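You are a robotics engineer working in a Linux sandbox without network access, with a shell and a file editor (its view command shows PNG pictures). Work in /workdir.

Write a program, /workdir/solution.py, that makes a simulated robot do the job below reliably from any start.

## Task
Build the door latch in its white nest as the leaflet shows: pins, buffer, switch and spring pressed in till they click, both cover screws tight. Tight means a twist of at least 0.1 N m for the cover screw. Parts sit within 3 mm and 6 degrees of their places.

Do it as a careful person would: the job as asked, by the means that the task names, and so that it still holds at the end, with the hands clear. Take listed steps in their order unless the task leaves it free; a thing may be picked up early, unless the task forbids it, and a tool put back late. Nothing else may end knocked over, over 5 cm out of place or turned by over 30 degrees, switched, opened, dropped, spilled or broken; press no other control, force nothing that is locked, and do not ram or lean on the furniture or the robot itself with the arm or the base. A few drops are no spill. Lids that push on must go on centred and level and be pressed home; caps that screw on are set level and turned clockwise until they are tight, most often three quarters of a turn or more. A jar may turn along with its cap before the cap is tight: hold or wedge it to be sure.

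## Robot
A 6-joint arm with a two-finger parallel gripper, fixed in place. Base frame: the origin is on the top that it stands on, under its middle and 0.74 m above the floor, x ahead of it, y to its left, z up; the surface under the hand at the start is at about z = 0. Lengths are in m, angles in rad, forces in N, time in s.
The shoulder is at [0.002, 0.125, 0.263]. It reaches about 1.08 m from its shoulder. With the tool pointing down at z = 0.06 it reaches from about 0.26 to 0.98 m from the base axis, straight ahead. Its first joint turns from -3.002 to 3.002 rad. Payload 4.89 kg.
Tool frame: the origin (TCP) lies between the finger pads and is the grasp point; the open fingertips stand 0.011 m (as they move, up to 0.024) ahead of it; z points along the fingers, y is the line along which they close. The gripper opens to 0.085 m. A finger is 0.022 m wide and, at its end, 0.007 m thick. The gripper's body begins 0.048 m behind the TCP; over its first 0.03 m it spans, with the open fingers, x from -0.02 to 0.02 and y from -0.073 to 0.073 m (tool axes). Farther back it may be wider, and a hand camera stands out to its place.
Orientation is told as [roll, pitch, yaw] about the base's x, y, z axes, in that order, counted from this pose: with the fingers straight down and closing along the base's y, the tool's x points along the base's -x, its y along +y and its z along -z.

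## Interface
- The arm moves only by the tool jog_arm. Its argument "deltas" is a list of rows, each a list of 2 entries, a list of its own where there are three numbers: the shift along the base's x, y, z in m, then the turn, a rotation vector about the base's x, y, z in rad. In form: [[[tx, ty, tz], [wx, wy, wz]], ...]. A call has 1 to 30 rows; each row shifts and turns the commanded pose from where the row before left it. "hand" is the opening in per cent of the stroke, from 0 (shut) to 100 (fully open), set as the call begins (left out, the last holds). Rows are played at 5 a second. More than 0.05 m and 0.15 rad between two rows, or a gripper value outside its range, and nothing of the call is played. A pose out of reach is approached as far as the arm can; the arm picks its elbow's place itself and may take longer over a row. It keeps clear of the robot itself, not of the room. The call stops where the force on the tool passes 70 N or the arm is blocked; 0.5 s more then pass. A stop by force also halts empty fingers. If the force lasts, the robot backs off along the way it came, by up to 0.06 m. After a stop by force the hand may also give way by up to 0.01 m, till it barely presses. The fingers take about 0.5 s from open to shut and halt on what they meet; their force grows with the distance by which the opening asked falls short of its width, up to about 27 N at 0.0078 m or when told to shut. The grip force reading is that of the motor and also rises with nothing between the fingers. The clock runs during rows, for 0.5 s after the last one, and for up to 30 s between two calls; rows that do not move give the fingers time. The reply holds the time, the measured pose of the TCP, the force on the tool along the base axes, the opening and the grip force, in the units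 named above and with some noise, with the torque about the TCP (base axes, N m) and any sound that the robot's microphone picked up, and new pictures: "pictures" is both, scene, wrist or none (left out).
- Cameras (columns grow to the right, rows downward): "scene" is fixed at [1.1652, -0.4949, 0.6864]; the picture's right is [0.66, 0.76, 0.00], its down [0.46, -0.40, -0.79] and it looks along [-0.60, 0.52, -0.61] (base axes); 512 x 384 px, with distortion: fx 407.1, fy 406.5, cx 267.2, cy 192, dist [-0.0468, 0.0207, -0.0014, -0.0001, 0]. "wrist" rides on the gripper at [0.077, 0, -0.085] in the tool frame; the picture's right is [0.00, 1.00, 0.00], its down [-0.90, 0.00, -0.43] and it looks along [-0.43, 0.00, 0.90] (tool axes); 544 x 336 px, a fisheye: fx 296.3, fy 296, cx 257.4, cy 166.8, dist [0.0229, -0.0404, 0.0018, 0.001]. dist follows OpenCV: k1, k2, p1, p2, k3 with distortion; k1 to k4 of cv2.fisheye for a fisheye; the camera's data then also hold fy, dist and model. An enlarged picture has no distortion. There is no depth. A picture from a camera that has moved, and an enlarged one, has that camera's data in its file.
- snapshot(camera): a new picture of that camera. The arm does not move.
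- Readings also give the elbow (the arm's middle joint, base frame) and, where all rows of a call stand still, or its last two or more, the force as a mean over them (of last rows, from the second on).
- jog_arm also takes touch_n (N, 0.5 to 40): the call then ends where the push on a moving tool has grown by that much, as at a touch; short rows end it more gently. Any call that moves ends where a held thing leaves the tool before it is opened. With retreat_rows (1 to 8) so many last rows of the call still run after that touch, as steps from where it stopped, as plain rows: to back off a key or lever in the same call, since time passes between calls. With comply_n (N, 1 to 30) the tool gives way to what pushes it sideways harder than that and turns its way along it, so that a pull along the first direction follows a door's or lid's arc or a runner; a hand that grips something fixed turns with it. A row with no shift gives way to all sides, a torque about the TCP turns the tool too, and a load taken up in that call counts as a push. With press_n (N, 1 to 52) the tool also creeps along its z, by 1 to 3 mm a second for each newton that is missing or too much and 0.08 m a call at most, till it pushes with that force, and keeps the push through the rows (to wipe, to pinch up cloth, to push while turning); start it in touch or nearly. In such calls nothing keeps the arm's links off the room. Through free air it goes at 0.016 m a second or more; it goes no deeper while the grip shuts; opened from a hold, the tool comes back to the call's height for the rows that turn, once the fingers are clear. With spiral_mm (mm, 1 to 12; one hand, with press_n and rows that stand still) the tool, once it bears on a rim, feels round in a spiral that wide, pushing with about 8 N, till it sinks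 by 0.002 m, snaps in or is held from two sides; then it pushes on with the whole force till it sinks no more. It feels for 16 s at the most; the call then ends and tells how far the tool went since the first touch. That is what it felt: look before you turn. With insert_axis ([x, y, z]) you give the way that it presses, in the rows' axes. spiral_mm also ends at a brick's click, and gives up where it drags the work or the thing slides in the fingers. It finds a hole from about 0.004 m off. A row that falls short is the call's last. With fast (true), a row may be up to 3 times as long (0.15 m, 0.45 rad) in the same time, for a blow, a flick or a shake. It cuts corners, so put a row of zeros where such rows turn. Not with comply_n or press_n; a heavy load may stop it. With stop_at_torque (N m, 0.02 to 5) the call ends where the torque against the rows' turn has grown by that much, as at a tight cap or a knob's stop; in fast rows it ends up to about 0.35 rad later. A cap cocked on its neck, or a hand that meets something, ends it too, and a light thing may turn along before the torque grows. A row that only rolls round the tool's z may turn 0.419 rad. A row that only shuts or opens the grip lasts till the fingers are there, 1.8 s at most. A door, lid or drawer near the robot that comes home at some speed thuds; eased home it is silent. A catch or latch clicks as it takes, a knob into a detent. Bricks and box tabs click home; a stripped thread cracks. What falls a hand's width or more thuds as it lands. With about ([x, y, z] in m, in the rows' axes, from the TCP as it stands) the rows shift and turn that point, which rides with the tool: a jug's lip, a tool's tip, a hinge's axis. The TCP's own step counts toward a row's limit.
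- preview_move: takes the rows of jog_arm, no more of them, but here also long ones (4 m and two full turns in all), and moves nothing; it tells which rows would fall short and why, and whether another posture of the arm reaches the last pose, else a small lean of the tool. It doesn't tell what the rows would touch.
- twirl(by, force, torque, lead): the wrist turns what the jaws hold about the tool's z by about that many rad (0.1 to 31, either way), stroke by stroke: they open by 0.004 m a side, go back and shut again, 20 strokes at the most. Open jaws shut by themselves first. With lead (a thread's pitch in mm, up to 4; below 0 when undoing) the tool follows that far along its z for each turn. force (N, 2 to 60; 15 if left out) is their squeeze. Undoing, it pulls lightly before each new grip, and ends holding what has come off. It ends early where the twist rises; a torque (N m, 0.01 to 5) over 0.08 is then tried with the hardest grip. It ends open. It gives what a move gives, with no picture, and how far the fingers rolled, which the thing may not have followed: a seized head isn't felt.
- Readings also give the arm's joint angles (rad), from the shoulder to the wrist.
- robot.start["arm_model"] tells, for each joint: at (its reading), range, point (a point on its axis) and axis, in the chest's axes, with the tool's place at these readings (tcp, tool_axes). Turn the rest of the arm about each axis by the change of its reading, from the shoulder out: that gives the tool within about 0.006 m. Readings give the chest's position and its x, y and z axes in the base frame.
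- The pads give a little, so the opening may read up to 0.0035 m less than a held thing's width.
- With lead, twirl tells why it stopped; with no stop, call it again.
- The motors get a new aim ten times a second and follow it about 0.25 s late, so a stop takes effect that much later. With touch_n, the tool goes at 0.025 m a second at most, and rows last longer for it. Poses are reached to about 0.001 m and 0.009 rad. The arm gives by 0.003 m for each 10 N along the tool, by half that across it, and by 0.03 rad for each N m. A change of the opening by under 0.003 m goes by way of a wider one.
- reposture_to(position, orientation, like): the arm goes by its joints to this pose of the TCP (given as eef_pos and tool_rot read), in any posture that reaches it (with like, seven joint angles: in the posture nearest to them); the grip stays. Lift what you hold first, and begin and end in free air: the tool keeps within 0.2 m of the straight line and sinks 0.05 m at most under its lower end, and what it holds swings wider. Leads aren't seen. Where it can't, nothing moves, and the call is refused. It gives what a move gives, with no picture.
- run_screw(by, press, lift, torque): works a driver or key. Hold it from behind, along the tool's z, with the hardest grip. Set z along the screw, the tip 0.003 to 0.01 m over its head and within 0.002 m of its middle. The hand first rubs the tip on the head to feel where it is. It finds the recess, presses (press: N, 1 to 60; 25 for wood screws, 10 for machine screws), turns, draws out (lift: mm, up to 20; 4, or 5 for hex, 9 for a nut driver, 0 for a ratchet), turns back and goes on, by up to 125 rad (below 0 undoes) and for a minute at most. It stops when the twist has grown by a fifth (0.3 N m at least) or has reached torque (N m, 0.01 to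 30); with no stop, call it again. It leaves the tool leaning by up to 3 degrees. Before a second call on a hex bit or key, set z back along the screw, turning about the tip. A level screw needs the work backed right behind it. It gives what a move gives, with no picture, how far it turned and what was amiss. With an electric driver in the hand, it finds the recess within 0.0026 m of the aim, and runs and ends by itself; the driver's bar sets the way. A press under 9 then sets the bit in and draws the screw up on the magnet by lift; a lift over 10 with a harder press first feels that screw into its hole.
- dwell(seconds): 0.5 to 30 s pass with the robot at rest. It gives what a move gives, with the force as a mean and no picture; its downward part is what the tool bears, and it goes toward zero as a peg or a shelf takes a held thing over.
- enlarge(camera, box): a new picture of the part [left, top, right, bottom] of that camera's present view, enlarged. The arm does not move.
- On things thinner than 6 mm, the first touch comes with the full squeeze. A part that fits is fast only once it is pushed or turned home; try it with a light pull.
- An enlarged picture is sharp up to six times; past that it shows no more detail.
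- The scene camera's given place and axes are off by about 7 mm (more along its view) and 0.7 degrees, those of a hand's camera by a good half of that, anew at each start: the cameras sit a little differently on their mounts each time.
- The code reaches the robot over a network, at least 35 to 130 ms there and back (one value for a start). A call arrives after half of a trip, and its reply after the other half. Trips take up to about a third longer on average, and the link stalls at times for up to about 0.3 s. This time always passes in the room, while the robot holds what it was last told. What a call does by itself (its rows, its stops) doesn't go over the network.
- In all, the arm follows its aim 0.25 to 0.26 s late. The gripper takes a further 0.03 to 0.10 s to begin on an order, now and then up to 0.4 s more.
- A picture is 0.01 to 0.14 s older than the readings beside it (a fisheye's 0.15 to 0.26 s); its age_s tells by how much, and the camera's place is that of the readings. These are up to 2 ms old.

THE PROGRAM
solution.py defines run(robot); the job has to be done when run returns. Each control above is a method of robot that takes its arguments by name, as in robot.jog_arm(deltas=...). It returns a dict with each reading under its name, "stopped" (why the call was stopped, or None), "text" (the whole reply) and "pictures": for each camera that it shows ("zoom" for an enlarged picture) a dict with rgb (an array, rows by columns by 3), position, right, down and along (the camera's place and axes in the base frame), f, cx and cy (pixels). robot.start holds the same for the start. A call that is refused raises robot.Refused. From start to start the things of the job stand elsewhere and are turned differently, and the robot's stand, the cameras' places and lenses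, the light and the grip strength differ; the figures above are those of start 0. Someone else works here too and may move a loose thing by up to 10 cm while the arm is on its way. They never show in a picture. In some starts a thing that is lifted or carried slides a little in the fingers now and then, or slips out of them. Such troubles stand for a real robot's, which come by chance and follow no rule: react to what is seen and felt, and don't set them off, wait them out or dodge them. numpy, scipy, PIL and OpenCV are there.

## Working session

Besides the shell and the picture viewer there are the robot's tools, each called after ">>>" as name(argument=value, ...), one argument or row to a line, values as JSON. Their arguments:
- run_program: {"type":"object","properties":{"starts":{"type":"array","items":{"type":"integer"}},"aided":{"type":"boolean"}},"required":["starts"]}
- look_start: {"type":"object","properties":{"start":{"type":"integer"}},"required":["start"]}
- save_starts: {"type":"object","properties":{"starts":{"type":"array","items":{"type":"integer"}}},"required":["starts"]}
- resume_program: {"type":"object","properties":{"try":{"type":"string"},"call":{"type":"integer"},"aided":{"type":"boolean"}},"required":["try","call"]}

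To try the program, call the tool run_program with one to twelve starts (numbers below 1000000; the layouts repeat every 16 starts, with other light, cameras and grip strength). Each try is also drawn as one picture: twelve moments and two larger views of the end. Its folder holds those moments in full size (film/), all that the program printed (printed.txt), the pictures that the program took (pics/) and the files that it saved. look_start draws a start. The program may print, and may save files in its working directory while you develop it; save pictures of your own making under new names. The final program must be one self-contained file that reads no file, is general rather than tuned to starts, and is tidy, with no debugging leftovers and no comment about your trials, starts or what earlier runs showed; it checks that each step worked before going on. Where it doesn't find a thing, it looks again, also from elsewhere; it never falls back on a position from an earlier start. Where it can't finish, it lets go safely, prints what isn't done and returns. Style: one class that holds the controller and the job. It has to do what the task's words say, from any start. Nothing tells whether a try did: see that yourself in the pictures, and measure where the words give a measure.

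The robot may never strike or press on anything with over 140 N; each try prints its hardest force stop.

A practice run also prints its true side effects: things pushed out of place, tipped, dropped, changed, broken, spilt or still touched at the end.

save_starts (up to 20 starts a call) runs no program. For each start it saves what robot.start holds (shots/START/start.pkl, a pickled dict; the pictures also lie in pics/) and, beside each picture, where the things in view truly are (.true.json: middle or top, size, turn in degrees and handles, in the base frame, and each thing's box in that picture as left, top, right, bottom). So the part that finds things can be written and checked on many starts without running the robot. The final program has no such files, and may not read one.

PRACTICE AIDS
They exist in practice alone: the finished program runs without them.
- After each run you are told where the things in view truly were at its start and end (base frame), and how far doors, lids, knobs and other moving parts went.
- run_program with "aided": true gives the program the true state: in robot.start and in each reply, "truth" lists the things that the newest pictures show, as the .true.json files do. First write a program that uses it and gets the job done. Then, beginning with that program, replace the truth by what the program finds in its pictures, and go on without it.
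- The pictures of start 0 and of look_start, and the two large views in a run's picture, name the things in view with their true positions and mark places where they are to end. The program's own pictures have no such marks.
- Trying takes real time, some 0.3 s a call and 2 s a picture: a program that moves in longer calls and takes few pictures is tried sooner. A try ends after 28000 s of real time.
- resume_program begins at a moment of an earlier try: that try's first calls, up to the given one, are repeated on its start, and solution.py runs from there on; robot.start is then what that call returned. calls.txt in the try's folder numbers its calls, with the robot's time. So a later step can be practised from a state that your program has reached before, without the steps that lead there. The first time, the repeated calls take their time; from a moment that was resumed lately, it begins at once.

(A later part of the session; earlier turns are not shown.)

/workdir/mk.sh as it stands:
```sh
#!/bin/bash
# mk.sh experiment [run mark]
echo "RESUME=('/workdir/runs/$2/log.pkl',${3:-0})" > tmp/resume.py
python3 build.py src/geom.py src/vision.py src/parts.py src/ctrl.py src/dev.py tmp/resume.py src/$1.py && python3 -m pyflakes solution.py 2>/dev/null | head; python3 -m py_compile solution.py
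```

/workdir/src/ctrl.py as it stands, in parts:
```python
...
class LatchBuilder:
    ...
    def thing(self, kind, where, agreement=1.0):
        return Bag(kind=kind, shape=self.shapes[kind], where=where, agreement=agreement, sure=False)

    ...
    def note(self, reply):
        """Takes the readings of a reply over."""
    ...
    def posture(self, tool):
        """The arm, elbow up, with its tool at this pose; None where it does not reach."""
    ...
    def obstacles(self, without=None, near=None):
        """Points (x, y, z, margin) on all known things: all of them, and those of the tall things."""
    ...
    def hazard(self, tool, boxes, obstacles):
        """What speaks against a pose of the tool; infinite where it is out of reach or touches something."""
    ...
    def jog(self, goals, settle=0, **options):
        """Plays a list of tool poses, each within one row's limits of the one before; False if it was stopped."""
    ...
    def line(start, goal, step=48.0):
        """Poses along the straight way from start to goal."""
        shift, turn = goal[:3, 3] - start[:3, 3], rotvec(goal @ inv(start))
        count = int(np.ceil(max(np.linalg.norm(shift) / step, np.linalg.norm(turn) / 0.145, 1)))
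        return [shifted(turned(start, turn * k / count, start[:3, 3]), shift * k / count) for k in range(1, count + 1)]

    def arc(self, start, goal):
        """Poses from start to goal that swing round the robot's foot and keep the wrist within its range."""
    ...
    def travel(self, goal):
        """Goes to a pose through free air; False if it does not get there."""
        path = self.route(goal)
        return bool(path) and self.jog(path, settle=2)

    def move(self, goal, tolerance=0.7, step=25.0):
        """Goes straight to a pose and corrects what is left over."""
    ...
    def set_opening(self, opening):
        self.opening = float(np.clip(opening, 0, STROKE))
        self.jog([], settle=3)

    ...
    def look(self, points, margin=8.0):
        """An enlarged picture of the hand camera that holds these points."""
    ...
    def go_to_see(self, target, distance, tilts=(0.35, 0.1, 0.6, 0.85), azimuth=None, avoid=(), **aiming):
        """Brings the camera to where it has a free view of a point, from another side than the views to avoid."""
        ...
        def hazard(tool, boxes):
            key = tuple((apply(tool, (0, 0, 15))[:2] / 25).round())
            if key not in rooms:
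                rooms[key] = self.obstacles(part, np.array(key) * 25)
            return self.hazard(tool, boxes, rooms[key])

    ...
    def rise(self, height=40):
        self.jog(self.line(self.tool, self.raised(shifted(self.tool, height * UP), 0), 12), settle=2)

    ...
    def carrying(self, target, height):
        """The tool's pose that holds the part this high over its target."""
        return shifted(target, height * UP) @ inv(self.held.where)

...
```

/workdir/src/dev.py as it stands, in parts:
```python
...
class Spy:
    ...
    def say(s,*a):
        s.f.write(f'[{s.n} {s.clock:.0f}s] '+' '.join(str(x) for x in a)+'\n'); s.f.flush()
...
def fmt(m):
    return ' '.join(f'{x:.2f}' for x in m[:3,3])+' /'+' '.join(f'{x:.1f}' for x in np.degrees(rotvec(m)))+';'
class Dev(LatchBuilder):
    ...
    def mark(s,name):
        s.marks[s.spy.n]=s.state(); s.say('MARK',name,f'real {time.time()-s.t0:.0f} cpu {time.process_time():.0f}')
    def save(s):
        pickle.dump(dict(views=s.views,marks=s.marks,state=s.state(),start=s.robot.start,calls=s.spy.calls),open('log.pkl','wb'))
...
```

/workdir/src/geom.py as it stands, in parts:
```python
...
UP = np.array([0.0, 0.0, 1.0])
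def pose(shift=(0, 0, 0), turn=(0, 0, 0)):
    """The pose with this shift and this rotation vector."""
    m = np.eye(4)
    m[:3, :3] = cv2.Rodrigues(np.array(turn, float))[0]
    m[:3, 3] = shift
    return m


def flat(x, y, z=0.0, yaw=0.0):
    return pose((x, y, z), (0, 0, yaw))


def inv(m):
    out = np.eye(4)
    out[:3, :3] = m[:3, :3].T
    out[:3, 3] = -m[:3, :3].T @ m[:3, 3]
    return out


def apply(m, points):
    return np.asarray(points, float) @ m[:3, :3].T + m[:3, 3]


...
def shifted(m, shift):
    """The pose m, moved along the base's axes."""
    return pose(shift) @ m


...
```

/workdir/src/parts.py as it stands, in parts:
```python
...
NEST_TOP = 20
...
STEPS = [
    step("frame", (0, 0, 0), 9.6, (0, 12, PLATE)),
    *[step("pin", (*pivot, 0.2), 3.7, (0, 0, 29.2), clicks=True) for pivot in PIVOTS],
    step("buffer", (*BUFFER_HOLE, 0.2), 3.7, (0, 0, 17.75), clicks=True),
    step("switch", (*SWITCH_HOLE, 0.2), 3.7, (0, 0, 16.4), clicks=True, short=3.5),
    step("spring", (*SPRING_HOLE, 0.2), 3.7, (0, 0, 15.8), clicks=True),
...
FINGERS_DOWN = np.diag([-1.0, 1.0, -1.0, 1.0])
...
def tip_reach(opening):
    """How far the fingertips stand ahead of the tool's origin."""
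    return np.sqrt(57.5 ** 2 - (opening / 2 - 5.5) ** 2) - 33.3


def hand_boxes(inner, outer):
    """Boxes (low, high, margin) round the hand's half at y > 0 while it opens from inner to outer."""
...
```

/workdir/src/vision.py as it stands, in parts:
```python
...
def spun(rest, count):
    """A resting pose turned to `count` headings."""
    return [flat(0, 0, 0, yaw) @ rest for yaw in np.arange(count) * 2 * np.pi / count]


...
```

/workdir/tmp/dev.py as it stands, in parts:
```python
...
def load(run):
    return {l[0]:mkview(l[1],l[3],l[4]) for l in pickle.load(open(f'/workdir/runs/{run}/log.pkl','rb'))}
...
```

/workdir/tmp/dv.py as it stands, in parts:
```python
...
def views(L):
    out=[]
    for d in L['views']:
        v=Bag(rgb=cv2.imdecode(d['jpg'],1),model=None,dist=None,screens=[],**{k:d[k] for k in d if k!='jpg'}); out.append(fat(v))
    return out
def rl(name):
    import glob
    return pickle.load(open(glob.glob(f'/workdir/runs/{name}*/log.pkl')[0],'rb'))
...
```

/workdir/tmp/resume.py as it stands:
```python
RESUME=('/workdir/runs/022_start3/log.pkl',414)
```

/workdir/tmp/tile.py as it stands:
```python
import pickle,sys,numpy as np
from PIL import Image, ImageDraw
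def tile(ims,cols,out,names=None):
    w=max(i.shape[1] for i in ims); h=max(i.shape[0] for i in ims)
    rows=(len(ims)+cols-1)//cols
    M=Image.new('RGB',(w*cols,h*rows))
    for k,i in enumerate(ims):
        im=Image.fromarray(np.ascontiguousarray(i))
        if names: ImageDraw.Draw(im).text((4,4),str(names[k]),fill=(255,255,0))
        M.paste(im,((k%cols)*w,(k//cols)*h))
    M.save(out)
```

```bash
cd /workdir && cat src/x_a.py src/x_c.py src/x_d.py src/x_e.py src/x_f.py; cat tmp/dv.py tmp/st.py; ls runs tmp | head -120 | tr '\n' ' '
```

```text
def run(robot):
    b=Dev(robot); say=b.say
    try:
        if not b.resumed: b.survey(); say('nest',fmt(b.fixed['nest'].where),'mount',fmt(inv(b.given_mount)@b.mount),b.world()); b.mark('survey')
        for step in STEPS[len(b.built):11]:
            b.tag=step.kind; b.install(step); b.mark(step.kind)
    except Exception:
        say(traceback.format_exc())
    b.save()
def run(robot):
    b=Dev(robot); say=b.say
    def tr(k): return [(t['centre'],t['foot_top_z'],t['yaw'],t['tilt']) for t in b.spy.truth or [] if k in t['name']]
    def exact(goal,tol=0.35,xy=0.7):
        for i in range(10):
            b.jog(b.line(b.tool,goal,10),settle=2)
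            e=(goal-b.tool)[:3,3]
            if abs(e[2])<tol and np.linalg.norm(e[:2])<xy: break
        return i+1,e.round(1)
    try:
        step=STEPS[4]; seat=b.fixed["nest"].where @ flat(0, 0, NEST_TOP) @ step.seat
        part=b.find('switch'); w=16.5; best=None
        for ang in (0,np.pi):
            for sg in (1,-1):
                h=flat(1,-3.5,11.3,ang)@pose(turn=(0,np.radians(30)*sg,0))@FINGERS_DOWN@pose((11*sg,0,-tip_reach(w)))
                c=b.hazard(part.where@h,hand_boxes(w,w+7),b.obstacles(part,part.where[:3,3]))+b.hazard(shifted(seat,15*UP)@h,hand_boxes(w,w+7),b.obstacles(part,seat[:3,3]))
                say(fmt(h),c)
                if best is None or c<best[0]: best=(c,h)
        h=best[1]; b.opening=w+7
        b.travel(shifted(part.where@h,40*UP))
        seen=b.best_fit('switch',[part.where],[b.look(apply(part.where,part.shape.hull))],(1,1,*ON_TABLE[2:])); part.where=seen.where
        g=part.where@h
        b.move(shifted(g,8*UP)); say('exact',exact(g))
        b.set_opening(w-1.5); b.set_opening(0); say(' hard',b.width,b.force,b.reply['grasp_force'],fmt(inv(g)@b.tool))
        b.loose=[t for t in b.loose if t is not part]
        b.held=Bag(kind='switch',shape=part.shape,where=shifted(inv(h),(inv(b.tool)@g)[:3,3]*(1,0,1)),width=w,reading=b.width); b.rise()
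        b.travel(b.carrying(seat,20)); b.look_at_hold(); say(tr('switch')); b.mark('above')
        say('exact',exact(b.carrying(seat,7),1,0.4))
        b.jog(b.line(b.tool,b.carrying(seat,-1),2),2,touch_n=3); say('touch',fmt(inv(seat)@b.tool@b.held.where),b.force)
        b.look_at_hold(); say(tr('switch'))
        b.jog([],3,press_n=6,spiral_mm=2,insert_axis=[0,0,-1]); say('spiral',fmt(inv(seat)@b.tool@b.held.where),b.force,b.clicked)
        b.look_at_hold(); say(tr('switch'))
        b.set_opening(w+3); say('open',b.width,b.force,fmt(inv(seat)@b.tool@b.held.where)); b.held=None; b.look(apply(seat,part.shape.hull)); say(tr('switch'))
        b.rise(); part=b.thing('switch',seat); b.built.append(part); b.inspect(part)
        b.clicked=False; b.press_home(part,step); b.inspect(part); b.mark('switch')
        for step in STEPS[len(b.built):11]:
            b.tag=step.kind; b.install(step); b.mark(step.kind)
    except Exception:
        say(traceback.format_exc())
    b.save()
def run(robot):
    b=Dev(robot); say=b.say
    def tr(k): return [{a:v for a,v in t.items() if a not in('box','size')} for t in b.spy.truth or [] if any(x in t['name'] for x in k)]
    try:
        seat=lambda k: b.fixed["nest"].where @ flat(0, 0, NEST_TOP+6) @ STEPS[k].seat
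        b.release(); b.built.append(b.thing('screw',seat(10)))
        b.tag='screw'; b.install(STEPS[11]); b.release(); b.built.append(b.thing('screw',seat(11))); b.look([seat(11)[:3,3]+15*UP],20); say(tr(['cover screw']))
        b.mark('screws'); b.tag='driver'; b.opening=60
        D=b.fixed['driver'].where; say(fmt(D)); c=apply(D,(0,0,150)); out=heading(c-b.arm.foot)
        for az,tilt,dist in ((0,0.9,260),(-1.2,0.9,260),(1.2,0.8,260),(0,0.3,300),(-0.6,1.2,240)):
            if b.go_to_see(c,dist,(tilt,),out+az): b.look(apply(D,b.shapes['driver'].hull),5)
        say(tr(['driver','bar','block']))
        b.mark('seen')
    except Exception:
        say(traceback.format_exc())
    b.save()
PITCH=0
def run(robot):
    b=Dev(robot); say=b.say
    def tr(k): return [(t['name'][-6:],t['centre'],t.get('yaw'),t.get('tilt'),t.get('pivot'),t.get('axis') if 'shaft' in t['name'] else '',t.get('now')) for t in b.spy.truth or [] if any(x in t['name'] for x in k)]
    def rd(): return (fmt(b.tool),b.force.tolist(),b.reply['torque'],b.width,b.reply['grasp_force'],round(time.time()-b.t0))
    try:
        D=flat(722.39,413.56,0,np.radians(-18.17)); drv=D@pose((0,0,6),(0.008,-0.002,0))
        hold=flat(0,0,220-18)@pose(turn=(0,-np.radians(PITCH),0))@FINGERS_DOWN@pose((0,0,18-tip_reach(42)))
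        g=drv@hold; b.opening=62
        say(b.travel(shifted(g,62*UP))); b.look([apply(drv,(0,0,200))],60)
        b.move(shifted(g,40*UP)); say(b.jog(b.line(b.tool,g,8),2,touch_n=5)); b.move(g); say(rd())
        b.set_opening(40); say(rd()); b.set_opening(0); say(rd())
        b.fixed['driver']=b.thing('block',D); b.held=Bag(kind='bit',shape=b.shapes['bit'],where=inv(b.tool)@drv,width=42,reading=b.width)
        for k in range(3):
            b.jog(b.line(b.tool,b.tool@pose(-27*(inv(b.tool)@drv)[:3,2]*-1),6),2); say(rd())
        b.look([apply(b.tool@b.held.where,(0,0,z)) for z in (0,60)],10); say(fmt(b.tool@b.held.where),tr(['driver']))
        seat=b.fixed["nest"].where @ flat(0, 0, NEST_TOP+6) @ STEPS[10].seat; top=apply(seat,(0,0,16))
        opts=[shifted(s,top+20*UP)@inv(b.held.where) for s in spun(np.eye(4),24)]
        goal=min(opts,key=lambda t:b.hazard(t,hand_boxes(42,42),b.obstacles())); tgt=shifted(goal@b.held.where,-20*UP)
        b.jog(b.line(b.tool,shifted(b.tool,20*UP))); b.jog(b.arc(b.tool,shifted(goal,30*UP)),2); b.move(goal)
        b.look([top,top+50*UP],12); say(fmt(b.tool@b.held.where),tr(['driver','cover screw']))
        b.tgt=tgt; b.mark('over')
    except Exception:
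        say(traceback.format_exc())
    b.save()
def run(robot):
    b=Dev(robot); say=b.say
    def tr(k): return [(t['name'][-6:],t['centre'],t.get('yaw'),t.get('tilt'),t.get('pivot'),t.get('now')) for t in b.spy.truth or [] if any(x in t['name'] for x in k)]
    def rd(): return (fmt(b.tool@b.held.where),b.force.tolist(),b.reply['torque'],b.width,b.reply['grasp_force'],round(time.time()-b.t0))
    try:
        top=b.tgt[:3,3]
        b.move(b.carrying(b.tgt,5),0.5); say(rd())
        b.jog(b.line(b.tool,b.carrying(b.tgt,-5),2),2,touch_n=3); say(rd())
        b.jog([],5,press_n=12)
        for k in range(6):
            t=b.tool@b.held.where
            b.jog([t@flat(0,0,0,-0.08*i)@inv(b.held.where) for i in range(1,5)],2,press_n=12); say(k,rd())
            b.look([top,top+20*UP],10); say(tr(['driver','cover screw']))
        b.rise(15); b.look([top,top+50*UP],12); say(tr(['driver','cover screw']))
    except Exception:
        say(traceback.format_exc())
    b.save()
import sys, pickle, json
sys.path.insert(0,'/workdir/src'); sys.path.insert(0,'/workdir/tmp')
from parts import *
from tile import tile
np.set_printoptions(precision=2,suppress=True,linewidth=200)
def fat(v):
    v.img=cv2.GaussianBlur(np.sqrt(v.rgb.astype(np.float32)+8)*16,(0,0),0.9); v.free=np.ones(v.rgb.shape[:2],np.float32); return v
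def overlay(v,items,scale=1,im=None,r=10):
    if im is None: im=cv2.resize(v.rgb,None,fx=scale,fy=scale,interpolation=cv2.INTER_CUBIC).copy()
    for shape,where in items:
        pts,tan,o=visible_edges(shape,where,v.cam[:3,3])
        for q,oo in zip(project(v,apply(where,pts)),o):
            q=((q+0.5)*scale-0.5)
            if abs(q).max()<5000: cv2.circle(im,(int(q[0]*16),int(q[1]*16)),r,(255,0,255) if oo else (255,255,0),-1,cv2.LINE_AA,4)
    return im
def ortho(v,where,z,x0,x1,y0,y1,k=8,grid=5):
    xs,ys=np.meshgrid(np.arange(x0,x1,1/k),np.arange(y1,y0,-1/k))
    uv=project(v,apply(where,np.dstack([xs,ys,np.full_like(xs,z)]))).astype(np.float32)
    im=cv2.remap(v.rgb,uv[...,0],uv[...,1],cv2.INTER_CUBIC).copy()
    if grid:
        g=im.copy()
        for x in range(int(np.ceil(x0/grid))*grid,int(x1),grid):
            cv2.line(g,(int((x-x0)*k),0),(int((x-x0)*k),im.shape[0]),(0,255,255) if x%(2*grid)==0 else (0,160,160),1)
        for y in range(int(np.ceil(y0/grid))*grid,int(y1),grid):
            cv2.line(g,(0,int((y1-y)*k)),(im.shape[1],int((y1-y)*k)),(0,255,255) if y%(2*grid)==0 else (0,160,160),1)
        im=cv2.addWeighted(im,0.7,g,0.3,0)
        G=2*grid
        for x in range(int(np.ceil(x0/G))*G,int(x1),G): cv2.putText(im,str(x),(int((x-x0)*k)+2,12),0,0.4,(255,255,0))
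        for y in range(int(np.ceil(y0/G))*G,int(y1),G): cv2.putText(im,str(y),(2,int((y1-y)*k)-2),0,0.4,(255,255,0))
    return im
def truth(s):
    T={}
    for t in json.load(open(f'/workdir/shots/{s}/pics/000_scene.true.json'))['things']:
        n=t['name']; n=n+'2' if n in T else n
        T[n]=t
    return T
def log(s,run='008'):
    return pickle.load(open(f'/workdir/runs/{run}_start{s}/log.pkl','rb'))
def survey(s):
    L=log(s); N,M=pickle.load(open('/workdir/tmp/cal1.pkl','rb'))[s]
    V=[fat(v) for v in L['survey']+[L['first']]]
    for v in V: v.cam=v.tool@M
    return L,N,M,V
def mosaic(V,N,z,x0,x1,y0,y1,k):
    xs,ys=np.meshgrid(np.arange(x0,x1,1/k),np.arange(y1,y0,-1/k)); G=apply(N,np.dstack([xs,ys,np.full_like(xs,z)]))
    best=np.full(xs.shape,1e9); out=np.zeros(xs.shape+(3,),np.uint8)
    for v in V:
        uv=project(v,G); d=np.abs(uv-272).max(2); m=(d<best)&in_picture(v,uv); best[m]=d[m]; out[m]=sample(v.rgb,uv)[m]
    return out
def views(L):
    out=[]
    for d in L['views']:
        v=Bag(rgb=cv2.imdecode(d['jpg'],1),model=None,dist=None,screens=[],**{k:d[k] for k in d if k!='jpg'}); out.append(fat(v))
    return out
def rl(name):
    import glob
    return pickle.load(open(glob.glob(f'/workdir/runs/{name}*/log.pkl')[0],'rb'))
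def fmt(m): return ' '.join(f'{x:.2f}' for x in m[:3,3])+' /'+' '.join(f'{x:.2f}' for x in np.degrees(rotvec(m)))+';'
def calls(L,a,b):
    for n,name,k,r in L['calls']:
        if a<=n<=b: print(n,name,len(k.get('deltas',[])),{x:(round(y,1) if isinstance(y,float) else y) for x,y in k.items() if x!='deltas'},r.get('eef_pos'),r.get('ft_force'),r.get('width'),r.get('grasp_force'),(r.get('stopped') or '')[:40],r.get('heard',''))
from dv import *
import ctrl
from ctrl import *
class Fake:
    def __init__(s,start): s.start=start
def restore(name,n=None):
    L=rl(name); b=LatchBuilder(Fake(L['start']))
    S=L['state'] if n is None else L['marks'][n]
    for k,v in pickle.loads(S['all']).items(): setattr(b,k,v)
    for t in [*b.fixed.values(),*b.loose,*b.built]+([b.held] if b.held else []): t.shape=b.shapes[t.kind]
    return b,L
runs: 002_start1 003_start0 004_start0 005_start0 006_start0 007_start7 008_start0 008_start1 008_start10 008_start13 008_start14 008_start2 008_start3 008_start4 008_start5 008_start6 008_start8 008_start9 009_start0 009_start3 009_start4 009_start6 010_start0 010_start3 011_start0 012_start0 013_start3 014_start3 015_start3 016_start3 017_start3 018_start3 019_start3 020_start3 021_start3 022_start3 023_start3 024_start3 025_start3 026_start3  tmp: a.png b.png base.py c.txt c0.pkl c1cam.pkl c1eef.pkl c2cam.pkl c2eef.pkl cal0.py cal1.pkl cal1.py cal2.py chk.py col.py det.pkl det.py det2.py dev.py dv.py e.txt fit0.py fit1.py fit2.py fx.pkl fx.py fx2.py l1.png l2.png l3.png lst.py m0.png m1.png m2.png mont.py nests.pkl o.png o1.py o1.txt o2.py o2.txt off.py p0.png p1.png p2.png p3.png resume.py sc0.py sc1.py shapes0.py st.py t1.py t2.py tile.py v1.py v2.py v3.py world0.pkl world1.pkl world10.pkl world13.pkl world14.pkl world2.pkl world3.pkl world4.pkl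 world5.pkl world6.pkl world8.pkl world9.pkl 
```

View /workdir/start0/pics/000_scene.png

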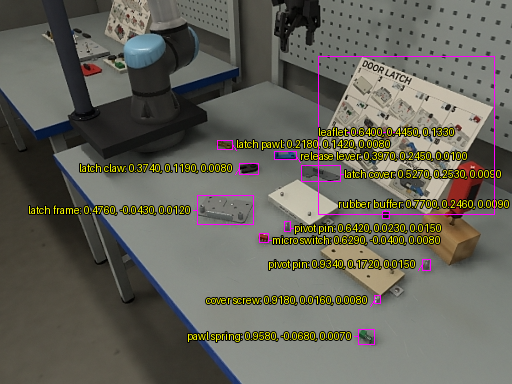

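```bash
cd /workdir && ls runs/026_start3 runs/026_start3/* | head -60 | tr '\n' ' '; echo; cat runs/023_start3/trace.txt | cut -c1-700; cat runs/024_start3/trace.txt | cut -c1-500
```

```text
runs/026_start3/calls.txt runs/026_start3/film.png runs/026_start3/log.pkl runs/026_start3/printed.txt runs/026_start3/solution.py runs/026_start3/trace.txt  runs/026_start3: calls.txt film film.png log.pkl pics printed.txt solution.py trace.txt  runs/026_start3/film: 00_749s.png 01_749s.png 02_749s.png 03_749s.png 04_749s.png 05_749s.png 06_772s.png 07_772s.png 08_772s.png 09_772s.png 10_772s.png 11_772s.png  runs/026_start3/pics: 473_zoom.json 473_zoom.png 482_zoom.json 482_zoom.png 484_zoom.json 484_zoom.png 486_zoom.json 486_zoom.png 488_zoom.json 488_zoom.png 490_zoom.json 490_zoom.png 492_zoom.json 492_zoom.png 494_zoom.json 494_zoom.png 
[419 756s] ('447.70 299.13 61.49 /0.3 0.2 14.9;', [-0.8, 0.5, -3.0], [-0.01, 0.02, 0.02], 42.1, 26.2, 6)
[419 756s] Traceback (most recent call last):
  File "solution.py", line 1484, in run
    r=b.note(b.robot.run_screw(by=60,press=10,torque=0.5)); say(r['text'].replace('\n',' / ')); say(rd())
             ~~~~~~~~~~~~~~~~~^^^^^^^^^^^^^^^^^^^^^^^^^^^
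  File "solution.py", line 1420, in call
    r=getattr(s.r,name)(**k); s.n+=1; s.clock=r.get('clock',s.clock)
           ~~~~~~~~~~~~^^
Refused: null is not a number from 0 to 20

[419 755s] ('447.70 298.53 60.89 /0.3 0.2 14.9;', [0.3, -0.1, -2.4], [-0.01, 0.01, 0.02], 42.1, 25.6, 5)
[420 849s]     run_screw {'by': 60, 'press': 10, 'lift': 4, 'torque': 0.5} | turned: 0.0 / stopped: the bit has found no recess F [-0.2, 0.2, -2.2] w 0.0421
[420 849s] clock: 849.4 / eef_pos: [0.4494, 0.2971, 0.2602] / tool_rot: [-0.002, 0.014, 0.262] / ft_force: [-0.2, 0.2, -2.2] / torque: [0.02, -0.01, -0.01] / width: 0.0421 / grasp_force: 26.2 / joint angles: [0.375, 0.066, 0.0, 1.991, 2.044, 1.571, 0.113] / elbow: [0.0838, 0.0165, 0.6877] / chest position: [0.0001, 0.0, 0.2633] / chest axes: [[1.0, 0.0, 0.0], [0.0, 1.0, 0.0], [0.0, 0.0, 1.0]] / turned: 0.0 / stopped: the bit has found no recess
[420 849s] ('448.11 297.87 54.30 /0.2 0.4 14.9;', [-0.2, 0.2, -2.2], [0.02, -0.01, -0.01], 42.1, 26.2, 137)
[421 849s] [(' screw', [0.448, 0.298, 0.048], 19.0, 0, None, '', None), ('driver', [0.45, 0.297, 0.207], 15.0, 1, None, '', None), (' shaft', [0.448, 0.298, 0.103], None, None, [0.448, 0.298, 0.054], [0.01, 0.0, 1.0], 0.0)]
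[426 948s]     run_screw {'by': 60, 'press': 10, 'lift': 4, 'torque': 0.5} | turned: 0.0 / stopped: the bit has found no recess F [0.5, 0.2, -3.5] w 0.0421
[426 948s] clock: 948.5 / eef_pos: [0.4468, 0.2984, 0.2615] / tool_rot: [-0.014, -0.002, 0.262] / ft_force: [0.5, 0.2, -3.5] / torque: [0.0, 0.02, 0.0] / width: 0.0421 / grasp_force: 26.1 / joint angles: [0.386, 0.058, 0.0, 2.002, 2.059, 1.585, 0.126] / elbow: [0.0797, 0.0168, 0.6846] / chest position: [0.0001, 0.0, 0.2633] / chest axes: [[1.0, 0.0, 0.0], [0.0, 1.0, 0.0], [0.0, 0.0, 1.0]] / turned: 0.0 / stopped: the bit has found no recess
[426 948s] ('449.33 297.63 55.61 /-0.3 -0.6 15.0;', [0.5, 0.2, -3.5], [0.0, 0.02, 0.0], 42.1, 26.1, 282)
[427 948s] [(' screw', [0.448, 0.298, 0.048], 18.0, 0, None, '', None), ('driver', [0.448, 0.298, 0.208], 15.0, 0, None, '', None), (' shaft', [0.448, 0.297, 0.104], None, None, [0.448, 0.297, 0.055], [0.0, 0.01, 1.0], 0.0)]
[433 955s] [(' screw', [0.448, 0.298, 0.048], 18.0, 0, None, '', None), ('driver', [0.449, 0.298, 0.224], 15.0, 1, None, '', None), (' shaft', [0.447, 0.297, 0.12], None, None, [0.446, 0.297, 0.071], [0.02, 0.0, 1.0], 0.0)]
```

```bash
cd /workdir && python3 - <<'E'
import json
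for s in (3,):
    d=json.load(open(f'shots/{s}/pics/000_scene.true.json'))
    print({k:v for k,v in d.items() if k!='things'})
    for t in d['things']:
        if any(x in t['name'] for x in ('driver','bar','shaft','screw','block')): print(t)
E
cat runs/025_start3/trace.txt | cut -c1-420; tail -5 runs/026_start3/printed.txt | cut -c1-600
```

```text
{'time_s': 0.0}
{'name': 'cover screw', 'centre': [0.788, 0.121, 0.008], 'size': [0.011, 0.011, 0.016], 'yaw': 6.0, 'tilt': 0, 'foot_top_z': [0.0, 0.016], 'box': [357, 322, 362, 328]}
[419 755s] ('447.30 298.58 61.09 /0.3 0.2 14.9;', [0.3, -0.1, -2.4], [-0.01, 0.01, 0.02], 42.1, 25.6, 5)
[420 757s]     jog_arm {'touch_n': 3} | stopped in row 6: the force on the tool changed by as much as was asked; the commanded pose now lies on the row's line, as far along as the tool got F [-0.4, 0.5, -1.8] w 0.0421
[420 757s] ('448.18 297.85 53.29 /-0.1 -0.0 15.5;', [-0.4, 0.5, -1.8], [0.09, 0.03, -0.01], 42.1, 26.2, 7)
[421 759s] 4 ('447.88 298.04 53.29 /-0.1 0.1 15.5;', [-1.1, 0.3, 2.8], [0.01, 0.02, -0.01], 42.1, 26.4, 10)
[422 759s] [(' screw', [0.448, 0.298, 0.048], 19.0, 0, None, None), ('driver', [0.448, 0.298, 0.206], 15.0, 0, None, None), (' shaft', [0.448, 0.298, 0.102], None, None, [0.448, 0.298, 0.053], 0.0)]
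[423 762s] 7 ('448.13 297.94 53.29 /-0.2 0.1 15.5;', [-0.1, 0.1, 3.8], [-0.03, 0.07, 0.04], 42.1, 26.3, 15)
[424 762s] [(' screw', [0.448, 0.298, 0.048], 19.0, 0, None, None), ('driver', [0.449, 0.298, 0.206], 15.0, 0, None, None), (' shaft', [0.448, 0.298, 0.102], None, None, [0.448, 0.298, 0.053], 0.0)]
[425 764s] 10 ('448.08 298.14 53.29 /-0.1 0.1 15.5;', [-2.0, -0.5, 5.5], [-0.01, 0.14, 0.0], 42.1, 26.6, 20)
[426 764s] [(' screw', [0.448, 0.298, 0.048], 19.0, 0, None, None), ('driver', [0.449, 0.298, 0.206], 15.0, 0, None, None), (' shaft', [0.448, 0.298, 0.102], None, None, [0.448, 0.298, 0.053], 0.0)]
[427 766s] 13 ('448.08 298.33 53.49 /-0.1 0.2 15.4;', [-0.5, -0.5, 10.4], [-0.04, 0.21, -0.03], 42.1, 25.7, 25)
[428 766s] [(' screw', [0.448, 0.298, 0.048], 19.0, 0, None, None), ('driver', [0.449, 0.298, 0.206], 15.0, 0, None, None), (' shaft', [0.448, 0.298, 0.102], None, None, [0.448, 0.298, 0.053], 0.0)]
[429 769s] 16 ('448.18 298.13 53.49 /-0.1 0.2 15.4;', [-1.0, 0.2, 12.0], [0.0, 0.21, -0.03], 42.1, 26.1, 31)
[430 769s] [(' screw', [0.448, 0.298, 0.048], 19.0, 0, None, None), ('driver', [0.449, 0.298, 0.206], 15.0, 0, None, None), (' shaft', [0.448, 0.298, 0.102], None, None, [0.448, 0.298, 0.053], 0.0)]
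[431 771s] 16 ('448.17 297.94 53.19 /-0.0 0.1 15.4;', [-1.0, 0.4, 12.6], [0.04, 0.22, 0.0], 42.1, 26.0, 36)
[432 771s] [(' screw', [0.448, 0.298, 0.048], 19.0, 0, None, None), ('driver', [0.449, 0.298, 0.206], 15.0, 0, None, None), (' shaft', [0.448, 0.298, 0.102], None, None, [0.448, 0.298, 0.053], 0.0)]
[433 773s] 20 ('448.57 298.04 53.19 /-0.0 0.1 15.4;', [-0.9, -0.6, 17.1], [0.01, 0.25, -0.01], 42.1, 25.8, 41)
[434 773s] [(' screw', [0.448, 0.298, 0.048], 19.0, 0, None, None), ('driver', [0.449, 0.298, 0.206], 15.0, 0, None, None), (' shaft', [0.448, 0.298, 0.102], None, None, [0.448, 0.298, 0.053], 0.0)]
[436 775s] [(' screw', [0.448, 0.298, 0.048], 19.0, 0, None, None), ('driver', [0.449, 0.298, 0.213], 15.0, 0, None, None), (' shaft', [0.449, 0.298, 0.109], None, None, [0.448, 0.297, 0.06], 0.0)]
```

```bash
cd /workdir && python3 - <<'E'
import sys; sys.path.insert(0,'tmp')
from dv import *
L=rl('021'); V=[v for v in views(L) if v.tag=='driver']
print(len(V))
ims=[v.rgb for v in V]
im=np.vstack([np.hstack([cv2.resize(i,(450,450)) for i in ims[:3]]),np.hstack([cv2.resize(i,(450,450)) for i in (ims[3:]+ims)[:3]])])
cv2.imwrite('tmp/a.png',im[...,::-1])
E
```

```text
5
```

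View /workdir/tmp/a.png

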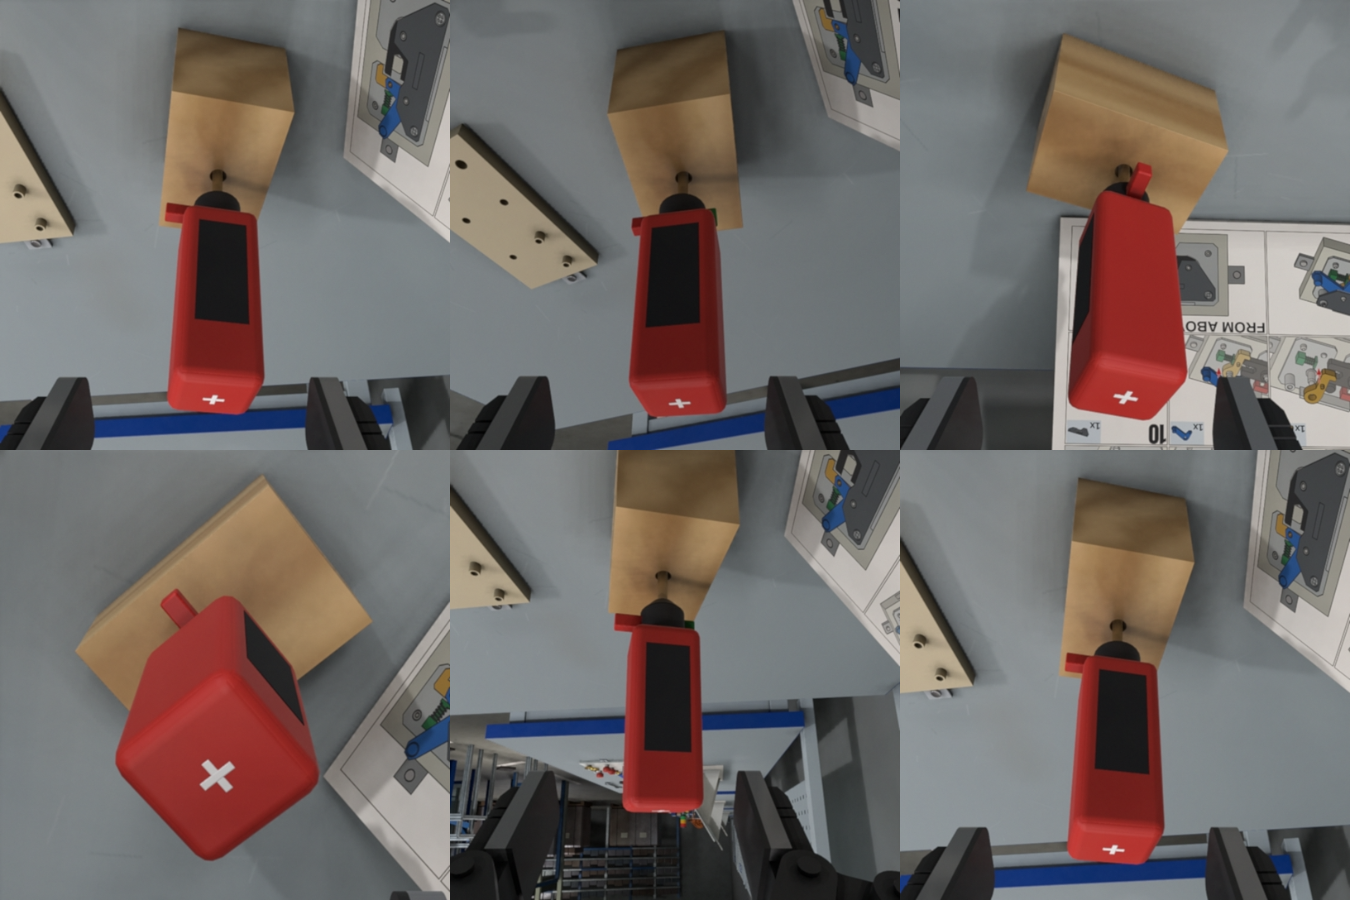

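```bash
cd /workdir && python3 - <<'E'
import sys; sys.path.insert(0,'tmp')
from dv import *
L=rl('021'); V=[v for v in views(L) if v.tag=='driver']
seen=set()
for v in V:
    for t in v.truth:
        if t['name'] not in seen and any(x in t['name'] for x in ('driver','bar','shaft','block','trigger')): print(t); seen.add(t['name'])
print([t['name'] for t in V[0].truth])
L=rl('026'); V=views(L)
for t in V[-1].truth: print(t)
E
```

```text
{'name': 'electric cross screwdriver', 'centre': [0.722, 0.412, 0.159], 'size': [0.042, 0.042, 0.134], 'yaw': -18.0, 'tilt': 0, 'foot_top_z': [0.092, 0.226]}
{'name': 'way bar (green end pushed in: it drives in; red: o', 'centre': [0.72, 0.408, 0.108], 'moves': 'slides', 'axis': [-0.31, -0.95, -0.01], 'now': 0.005, 'shut_open': [-0.005, 0.005]}
{'name': 'electric cross screwdriver shaft', 'centre': [0.722, 0.413, 0.055], 'moves': 'turns', 'axis': [0.0, -0.01, 1.0], 'pivot': [0.722, 0.413, 0.006], 'now': -0.0, 'shut_open': [0.0, 360.0]}
{'name': 'tool block', 'centre': [0.722, 0.413, 0.035], 'size': [0.105, 0.07, 0.07], 'yaw': -18.0, 'tilt': 0, 'foot_top_z': [0.0, 0.07]}
['latch frame', 'latch claw', 'latch pawl', 'release lever', 'latch cover', 'pivot pin', 'pawl spring', 'cover screw', 'electric cross screwdriver', 'way bar (green end pushed in: it drives in; red: o', 'electric cross screwdriver shaft', 'tool block', 'leaflet']
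{'name': 'latch frame', 'centre': [0.5, 0.27, 0.032], 'size': [0.13, 0.084, 0.023], 'yaw': 0.0, 'tilt': 0, 'foot_top_z': [0.02, 0.043]}
{'name': 'latch claw', 'centre': [0.487, 0.261, 0.034], 'size': [0.055, 0.033, 0.016], 'yaw': 1.0, 'tilt': 2, 'foot_top_z': [0.025, 0.043]}
{'name': 'latch pawl', 'centre': [0.523, 0.263, 0.034], 'size': [0.031, 0.056, 0.016], 'yaw': -2.0, 'tilt': 0, 'foot_top_z': [0.026, 0.042]}
{'name': 'release lever', 'centre': [0.549, 0.269, 0.046], 'size': [0.066, 0.041, 0.02], 'yaw': -1.0, 'tilt': 0, 'foot_top_z': [0.036, 0.056]}
{'name': 'latch cover', 'centre': [0.5, 0.279, 0.051], 'size': [0.122, 0.054, 0.017], 'yaw': 0.0, 'tilt': 0, 'foot_top_z': [0.043, 0.06]}
{'name': 'pivot pin', 'centre': [0.474, 0.262, 0.035], 'size': [0.014, 0.014, 0.029], 'yaw': -19.0, 'tilt': 0, 'foot_top_z': [0.02, 0.05]}
{'name': 'pawl spring', 'centre': [0.543, 0.256, 0.028], 'size': [0.027, 0.012, 0.016], 'yaw': 0.0, 'tilt': 0, 'foot_top_z': [0.02, 0.036]}
{'name': 'cover screw', 'centre': [0.448, 0.298, 0.048], 'size': [0.011, 0.011, 0.016], 'yaw': -90.0, 'tilt': 0, 'foot_top_z': [0.04, 0.056]}
{'name': 'electric cross screwdriver', 'centre': [0.449, 0.297, 0.215], 'size': [0.042, 0.042, 0.134], 'yaw': -94.0, 'tilt': 0, 'foot_top_z': [0.148, 0.283]}
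{'name': 'way bar (green end pushed in: it drives in; red: o', 'centre': [0.443, 0.298, 0.165], 'moves': 'slides', 'axis': [-1.0, 0.08, 0.0], 'now': 0.005, 'shut_open': [-0.005, 0.005]}
{'name': 'electric cross screwdriver shaft', 'centre': [0.448, 0.297, 0.112], 'moves': 'turns', 'axis': [0.0, 0.0, 1.0], 'pivot': [0.448, 0.297, 0.062], 'now': 0.0, 'shut_open': [0.0, 360.0]}
{'name': 'leaflet', 'centre': [0.56, 0.601, 0.133], 'size': [0.42, 0.193, 0.265], 'yaw': 0.0, 'tilt': 0, 'foot_top_z': [0.0, 0.265]}
{'name': 'tool block', 'centre': [0.723, 0.413, 0.035], 'size': [0.105, 0.07, 0.07], 'yaw': -18.0, 'tilt': 0, 'foot_top_z': [0.0, 0.07]}
```

```bash
cd /workdir && cat > src/x_g.py <<'E'
def run(robot):
    b=Dev(robot); say=b.say
    def tr(k): return [(t['name'][-6:],t['centre'],t.get('yaw'),t.get('tilt'),t.get('pivot'),t.get('now')) for t in b.spy.truth or [] if any(x in t['name'] for x in k)]
    def rd(): return (fmt(b.tool@b.held.where) if b.held else fmt(b.tool),b.force.tolist(),b.reply['torque'],b.width,b.reply['grasp_force'],b.reply.get('heard'),round(time.time()-b.t0))
    try:
        seat=lambda k: b.fixed["nest"].where @ flat(0, 0, NEST_TOP+6) @ STEPS[k].seat
        b.go_to_see(seat(11)[:3,3],220); b.look([seat(10)[:3,3],seat(11)[:3,3]],20); say(tr(['cover screw']))
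        D=flat(722.39,413.56,0,np.radians(-18.17)); drv=D@pose((0,0,6),(0.008,-0.002,0))
        opts=[drv@flat(0,0,220-58,a)@FINGERS_DOWN@pose((0,0,-tip_reach(42))) for a in (np.pi/2,-np.pi/2)]
        g=min(opts,key=lambda t:abs(b.posture(t).roll)); b.opening=70; say(fmt(g),[b.posture(t).roll for t in opts])
        say(b.travel(shifted(g,100*UP))); b.look([apply(drv,(0,0,200))],60)
        b.move(shifted(g,75*UP)); say(b.jog(b.line(b.tool,g,8),2,touch_n=5)); b.move(g); say(rd())
        b.set_opening(40); say(rd()); b.set_opening(0); say(rd())
        b.fixed['driver']=b.thing('block',D); b.held=Bag(kind='bit',shape=b.shapes['bit'],where=inv(b.tool)@drv,width=42,reading=b.width)
        b.jog(b.line(b.tool,b.tool@pose(-85*(inv(b.tool)@drv)[:3,2]*-1),8),2); say(rd())
        b.look([apply(b.tool@b.held.where,(0,0,z)) for z in (0,60)],10); say(fmt(b.tool@b.held.where),tr(['driver']))
        top=apply(seat(10),(0,0,16))
        opts=[shifted(s,top+20*UP)@inv(b.held.where) for s in spun(np.eye(4),24)]
        goal=min(opts,key=lambda t:b.hazard(t,hand_boxes(42,42),b.obstacles())); tgt=shifted(goal@b.held.where,-20*UP)
        b.jog(b.line(b.tool,shifted(b.tool,20*UP))); b.jog(b.arc(b.tool,shifted(goal,30*UP)),2); b.move(goal)
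        b.look([top,top+50*UP,seat(11)[:3,3]],12); say(fmt(b.tool@b.held.where),tr(['driver','cover screw']))
        b.tgt=tgt; b.mark('over')
        b.move(b.carrying(b.tgt,5),0.5); say(rd())
        b.jog(b.line(b.tool,b.carrying(b.tgt,-5),2),2,touch_n=3); say(rd())
        for p in (6,12,20,28):
            b.jog([],10,press_n=p); say(p,rd()); b.look([top,top+20*UP],10); say(tr(['driver','cover screw']))
        b.rise(15); b.look([top,top+50*UP,seat(11)[:3,3]],12); say(tr(['driver','cover screw']))
    except Exception:
        say(traceback.format_exc())
    b.save()
E
./mk.sh x_g 021_start3 395
```

```text
(no output)
```

>>> resume_program(
  try="021_start3",
  call=395,
  aided=true,
)

```text
start 3: the program ran to its end; ended at 774 s after 36 calls; force stops 0; side effects: dl driver power is still touched; picture: runs/027_start3/film.png
truly, at the start (base frame, m): latch frame middle [0.364, 0.047, 0.012], turned -175.0 degrees; latch claw middle [0.413, 0.166, 0.008], turned -23.0 degrees; latch pawl middle [0.15, 0.338, 0.008], turned -10.0 degrees; release lever middle [0.238, 0.303, 0.01], turned 52.0 degrees; latch cover middle [0.359, 0.342, 0.009], turned 27.0 degrees; pivot pin middle [0.552, 0.155, 0.015], turned 24.0 degrees; pivot pin middle [0.486, 0.451, 0.015], turned 134.0 degrees; rubber buffer middle [0.583, 0.399, 0.009], turned 121.0 degrees; micro switch middle [0.515, 0.376, 0.008], turned -60.0 degrees; pawl spring middle [0.741, 0.145, 0.007], turned -165.0 degrees; cover screw middle [0.788, 0.121, 0.008], turned 6.0 degrees; leaflet middle [0.56, 0.601, 0.133], turned 0.0 degrees
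truly, at the end (base frame, m): latch frame middle [0.5, 0.27, 0.032], turned 0.0 degrees; latch claw middle [0.487, 0.261, 0.034], turned 1.0 degrees; latch pawl middle [0.523, 0.263, 0.034], turned -2.0 degrees; release lever middle [0.549, 0.269, 0.046], turned -1.0 degrees; latch cover middle [0.5, 0.279, 0.051], turned 0.0 degrees; pivot pin middle [0.474, 0.262, 0.035], turned -19.0 degrees; pawl spring middle [0.543, 0.256, 0.028], turned 0.0 degrees; cover screw middle [0.448, 0.298, 0.048], turned 19.0 degrees; electric cross screwdriver middle [0.449, 0.298, 0.209], turned -75.0 degrees; way bar (green end pushed in: it drives in; red: o middle [0.444, 0.297, 0.159], slid to 0.005 (shut -0.005, open 0.005); electric cross screwdriver shaft middle [0.449, 0.298, 0.105], turned to 0.0 degrees (shut 0.0, open 360.0); leaflet middle [0.56, 0.601, 0.133], turned 0.0 degrees; tool block middle [0.721, 0.412, 0.035], turned -18.0 degrees
truly, parts that move: way bar (green end pushed in: it drives in; red: o slides from -5 (shut) to 5 (open) mm: 5 at the start, 5 to 5 on the way, 5 at the end; electric cross screwdriver shaft turns from 0 (shut) to 360 (open) degrees: -0 at the start, -0 to -0 on the way, 0 at the end
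```

```bash
cd /workdir && cat $(ls -d runs/* | tail -1)/trace.txt | cut -c1-420
```

```text
[398 727s] [(' screw', [0.448, 0.298, 0.048], 19.0, 0, None, None), (' screw', [0.545, 0.298, 0.05], -121.0, 81, None, None)]
[398 727s] 721.58 412.28 190.07 /-105.3 145.4 0.3; [np.float64(-0.8705634522254428), np.float64(2.2710292013643505)]
[399 731s] True
[403 738s] True
[407 742s] ('722.30 412.40 190.20 /-105.3 145.5 -0.3;', [-0.1, -0.2, 0.5], [0.0, 0.02, 0.0], 70.9, 0.0, None, 13)
[408 744s] ('722.30 412.50 190.30 /-105.3 145.5 -0.3;', [0.0, -0.7, 0.1], [-0.01, -0.03, 0.01], 45.3, 14.3, None, 15)
[409 746s] ('722.30 412.50 190.30 /-105.3 145.5 -0.3;', [-0.5, -0.1, 0.0], [-0.03, 0.01, -0.01], 45.3, 26.1, None, 16)
[410 749s] ('722.27 412.31 90.10 /0.3 -0.2 -18.2;', [-0.2, -0.3, -3.0], [-0.01, 0.0, 0.04], 45.3, 25.8, None, 19)
[411 749s] 722.27 412.31 90.10 /0.3 -0.2 -18.2; [('driver', [0.722, 0.411, 0.243], -18.0, 0, None, None), (' shaft', [0.722, 0.412, 0.139], None, None, [0.722, 0.412, 0.09], 0.0)]
[416 755s] 447.57 297.87 76.31 /-0.3 0.3 -75.6; [(' screw', [0.448, 0.298, 0.048], 19.0, 0, None, None), (' screw', [0.545, 0.298, 0.05], -121.0, 81, None, None), ('driver', [0.449, 0.298, 0.229], -76.0, 0, None, None), (' shaft', [0.448, 0.298, 0.125], None, None, [0.447, 0.298, 0.076], 0.0)]
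[416 755s] MARK over real 28 cpu 1
[420 760s] ('447.98 298.97 61.10 /0.2 0.2 -75.0;', [-0.5, 0.6, -2.4], [-0.01, -0.03, -0.02], 45.3, 25.3, None, 32)
[421 761s]     jog_arm {'touch_n': 3} | stopped in row 6: the force on the tool changed by as much as was asked; the commanded pose now lies on the row's line, as far along as the tool got F [0.2, -0.4, -3.3] w 0.0453
[421 761s] ('447.89 297.97 53.20 /-0.0 -0.1 -74.9;', [0.2, -0.4, -3.3], [0.01, -0.02, -0.01], 45.3, 25.5, None, 35)
[422 764s] 6 ('448.03 297.98 53.20 /-0.1 -0.1 -74.9;', [0.8, 0.9, 2.2], [-0.03, 0.1, 0.0], 45.3, 26.0, None, 41)
[423 764s] [(' screw', [0.448, 0.298, 0.048], 19.0, 0, None, None), (' screw', [0.545, 0.298, 0.05], -121.0, 81, None, None), ('driver', [0.448, 0.298, 0.206], -75.0, 0, None, None), (' shaft', [0.448, 0.298, 0.102], None, None, [0.448, 0.298, 0.053], -0.0)]
[424 767s] 12 ('447.78 298.04 53.10 /-0.1 0.1 -75.0;', [-0.4, -0.5, 9.3], [-0.06, 0.22, -0.03], 45.3, 25.8, None, 48)
[425 767s] [(' screw', [0.448, 0.298, 0.048], 19.0, 0, None, None), (' screw', [0.545, 0.298, 0.05], -121.0, 81, None, None), ('driver', [0.448, 0.298, 0.206], -75.0, 0, None, None), (' shaft', [0.448, 0.298, 0.102], None, None, [0.448, 0.298, 0.053], 0.0)]
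[426 769s] 20 ('447.93 297.82 53.10 /-0.2 -0.2 -74.9;', [-1.2, -0.4, 17.0], [-0.16, 0.26, 0.02], 45.3, 25.1, None, 54)
[427 769s] [(' screw', [0.448, 0.298, 0.048], 19.0, 0, None, None), (' screw', [0.545, 0.298, 0.05], -121.0, 81, None, None), ('driver', [0.448, 0.298, 0.206], -75.0, 0, None, None), (' shaft', [0.448, 0.298, 0.102], None, None, [0.448, 0.298, 0.053], 0.0)]
[428 772s] 28 ('447.82 297.78 53.10 /-0.3 0.1 -74.9;', [-1.8, -0.7, 24.3], [-0.12, 0.4, -0.01], 45.3, 25.6, None, 60)
[429 772s] [(' screw', [0.448, 0.298, 0.048], 19.0, 0, None, None), (' screw', [0.545, 0.298, 0.05], -121.0, 81, None, None), ('driver', [0.449, 0.298, 0.206], -75.0, 0, None, None), (' shaft', [0.448, 0.298, 0.102], None, None, [0.448, 0.298, 0.053], 0.0)]
[431 774s] [(' screw', [0.448, 0.298, 0.048], 19.0, 0, None, None), (' screw', [0.545, 0.298, 0.05], -121.0, 81, None, None), ('driver', [0.449, 0.298, 0.209], -75.0, 0, None, None), (' shaft', [0.449, 0.298, 0.105], None, None, [0.449, 0.298, 0.056], 0.0)]
```

```bash
cd /workdir && cat > src/x_f.py <<'E'
def run(robot):
    b=Dev(robot); say=b.say
    def tr(k): return [(t['name'][-6:],t['centre'],t.get('yaw'),t.get('tilt'),t.get('pivot'),t.get('now')) for t in b.spy.truth or [] if any(x in t['name'] for x in k) and t['centre'][0]<0.53]
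    def rd(): return (fmt(b.tool@b.held.where),b.force.tolist(),b.reply['torque'],b.reply.get('heard'),round(time.time()-b.t0))
    try:
        top=b.tgt[:3,3]
        def probe(t,p,label):
            b.move(b.carrying(t,5),0.5)
            b.jog(b.line(b.tool,b.carrying(t,-5),2),2,touch_n=3); say(label,rd())
            b.jog([],8,press_n=p); say('   ',p,rd()); b.look([t[:3,3],t[:3,3]+20*UP],10); say('   ',tr(['shaft','cover screw']))
            b.move(b.carrying(t,15))
        probe(shifted(b.tgt,(18,-8,-10.2)),18,'cover')
        b.move(b.carrying(b.tgt,15))
        probe(b.tgt@flat(0,0,0,0.78),15,'45deg')
        probe(shifted(b.tgt,(2,0,0))@flat(0,0,0,0.78),15,'off2')
        b.move(b.carrying(shifted(b.tgt,(1.5,0,0))@flat(0,0,0,0.78),6),0.5)
        r=b.note(b.robot.run_screw(by=60,press=20,lift=4,torque=0.5)); say(rd()); b.look([top,top+20*UP],10); say('   ',tr(['shaft','cover screw']))
    except Exception:
        say(traceback.format_exc())
    b.save()
E
sed -i 's/^        s.f.write(f.\[{s.n}/        s.f.write(f'"'"'[{s.n}/' src/dev.py; ./mk.sh x_f 027_start3 416
```

```text
(no output)
```

>>> resume_program(
  try="027_start3",
  call=416,
  aided=true,
)

```text
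start 3: the program ran to its end; ended at 891 s after 35 calls; force stops 0; side effects: dl driver power is still touched; picture: runs/028_start3/film.png
truly, at the start (base frame, m): latch frame middle [0.364, 0.047, 0.012], turned -175.0 degrees; latch claw middle [0.413, 0.166, 0.008], turned -23.0 degrees; latch pawl middle [0.15, 0.338, 0.008], turned -10.0 degrees; release lever middle [0.238, 0.303, 0.01], turned 52.0 degrees; latch cover middle [0.359, 0.342, 0.009], turned 27.0 degrees; pivot pin middle [0.552, 0.155, 0.015], turned 24.0 degrees; pivot pin middle [0.486, 0.451, 0.015], turned 134.0 degrees; rubber buffer middle [0.583, 0.399, 0.009], turned 121.0 degrees; micro switch middle [0.515, 0.376, 0.008], turned -60.0 degrees; pawl spring middle [0.741, 0.145, 0.007], turned -165.0 degrees; cover screw middle [0.788, 0.121, 0.008], turned 6.0 degrees; leaflet middle [0.56, 0.601, 0.133], turned 0.0 degrees
truly, at the end (base frame, m): latch frame middle [0.5, 0.27, 0.032], turned 0.0 degrees; latch claw middle [0.487, 0.262, 0.034], turned 1.0 degrees; latch pawl middle [0.523, 0.263, 0.034], turned -2.0 degrees; release lever middle [0.549, 0.269, 0.046], turned -1.0 degrees; latch cover middle [0.5, 0.279, 0.051], turned 0.0 degrees; pivot pin middle [0.474, 0.262, 0.035], turned -19.0 degrees; pawl spring middle [0.543, 0.256, 0.028], turned 0.0 degrees; cover screw middle [0.448, 0.298, 0.048], turned 18.0 degrees; cover screw middle [0.546, 0.298, 0.05], turned -121.0 degrees; electric cross screwdriver middle [0.448, 0.296, 0.21], turned -31.0 degrees; way bar (green end pushed in: it drives in; red: o middle [0.446, 0.291, 0.159], slid to 0.005 (shut -0.005, open 0.005); electric cross screwdriver shaft middle [0.449, 0.295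, 0.106], turned to 0.0 degrees (shut 0.0, open 360.0); leaflet middle [0.56, 0.601, 0.133], turned 0.0 degrees; tool block middle [0.721, 0.412, 0.035], turned -18.0 degrees
truly, parts that move: way bar (green end pushed in: it drives in; red: o slides from -5 (shut) to 5 (open) mm: 5 at the start, 5 to 5 on the way, 5 at the end; electric cross screwdriver shaft turns from 0 (shut) to 360 (open) degrees: -0 at the start, -0 to -0 on the way, 0 at the end
```

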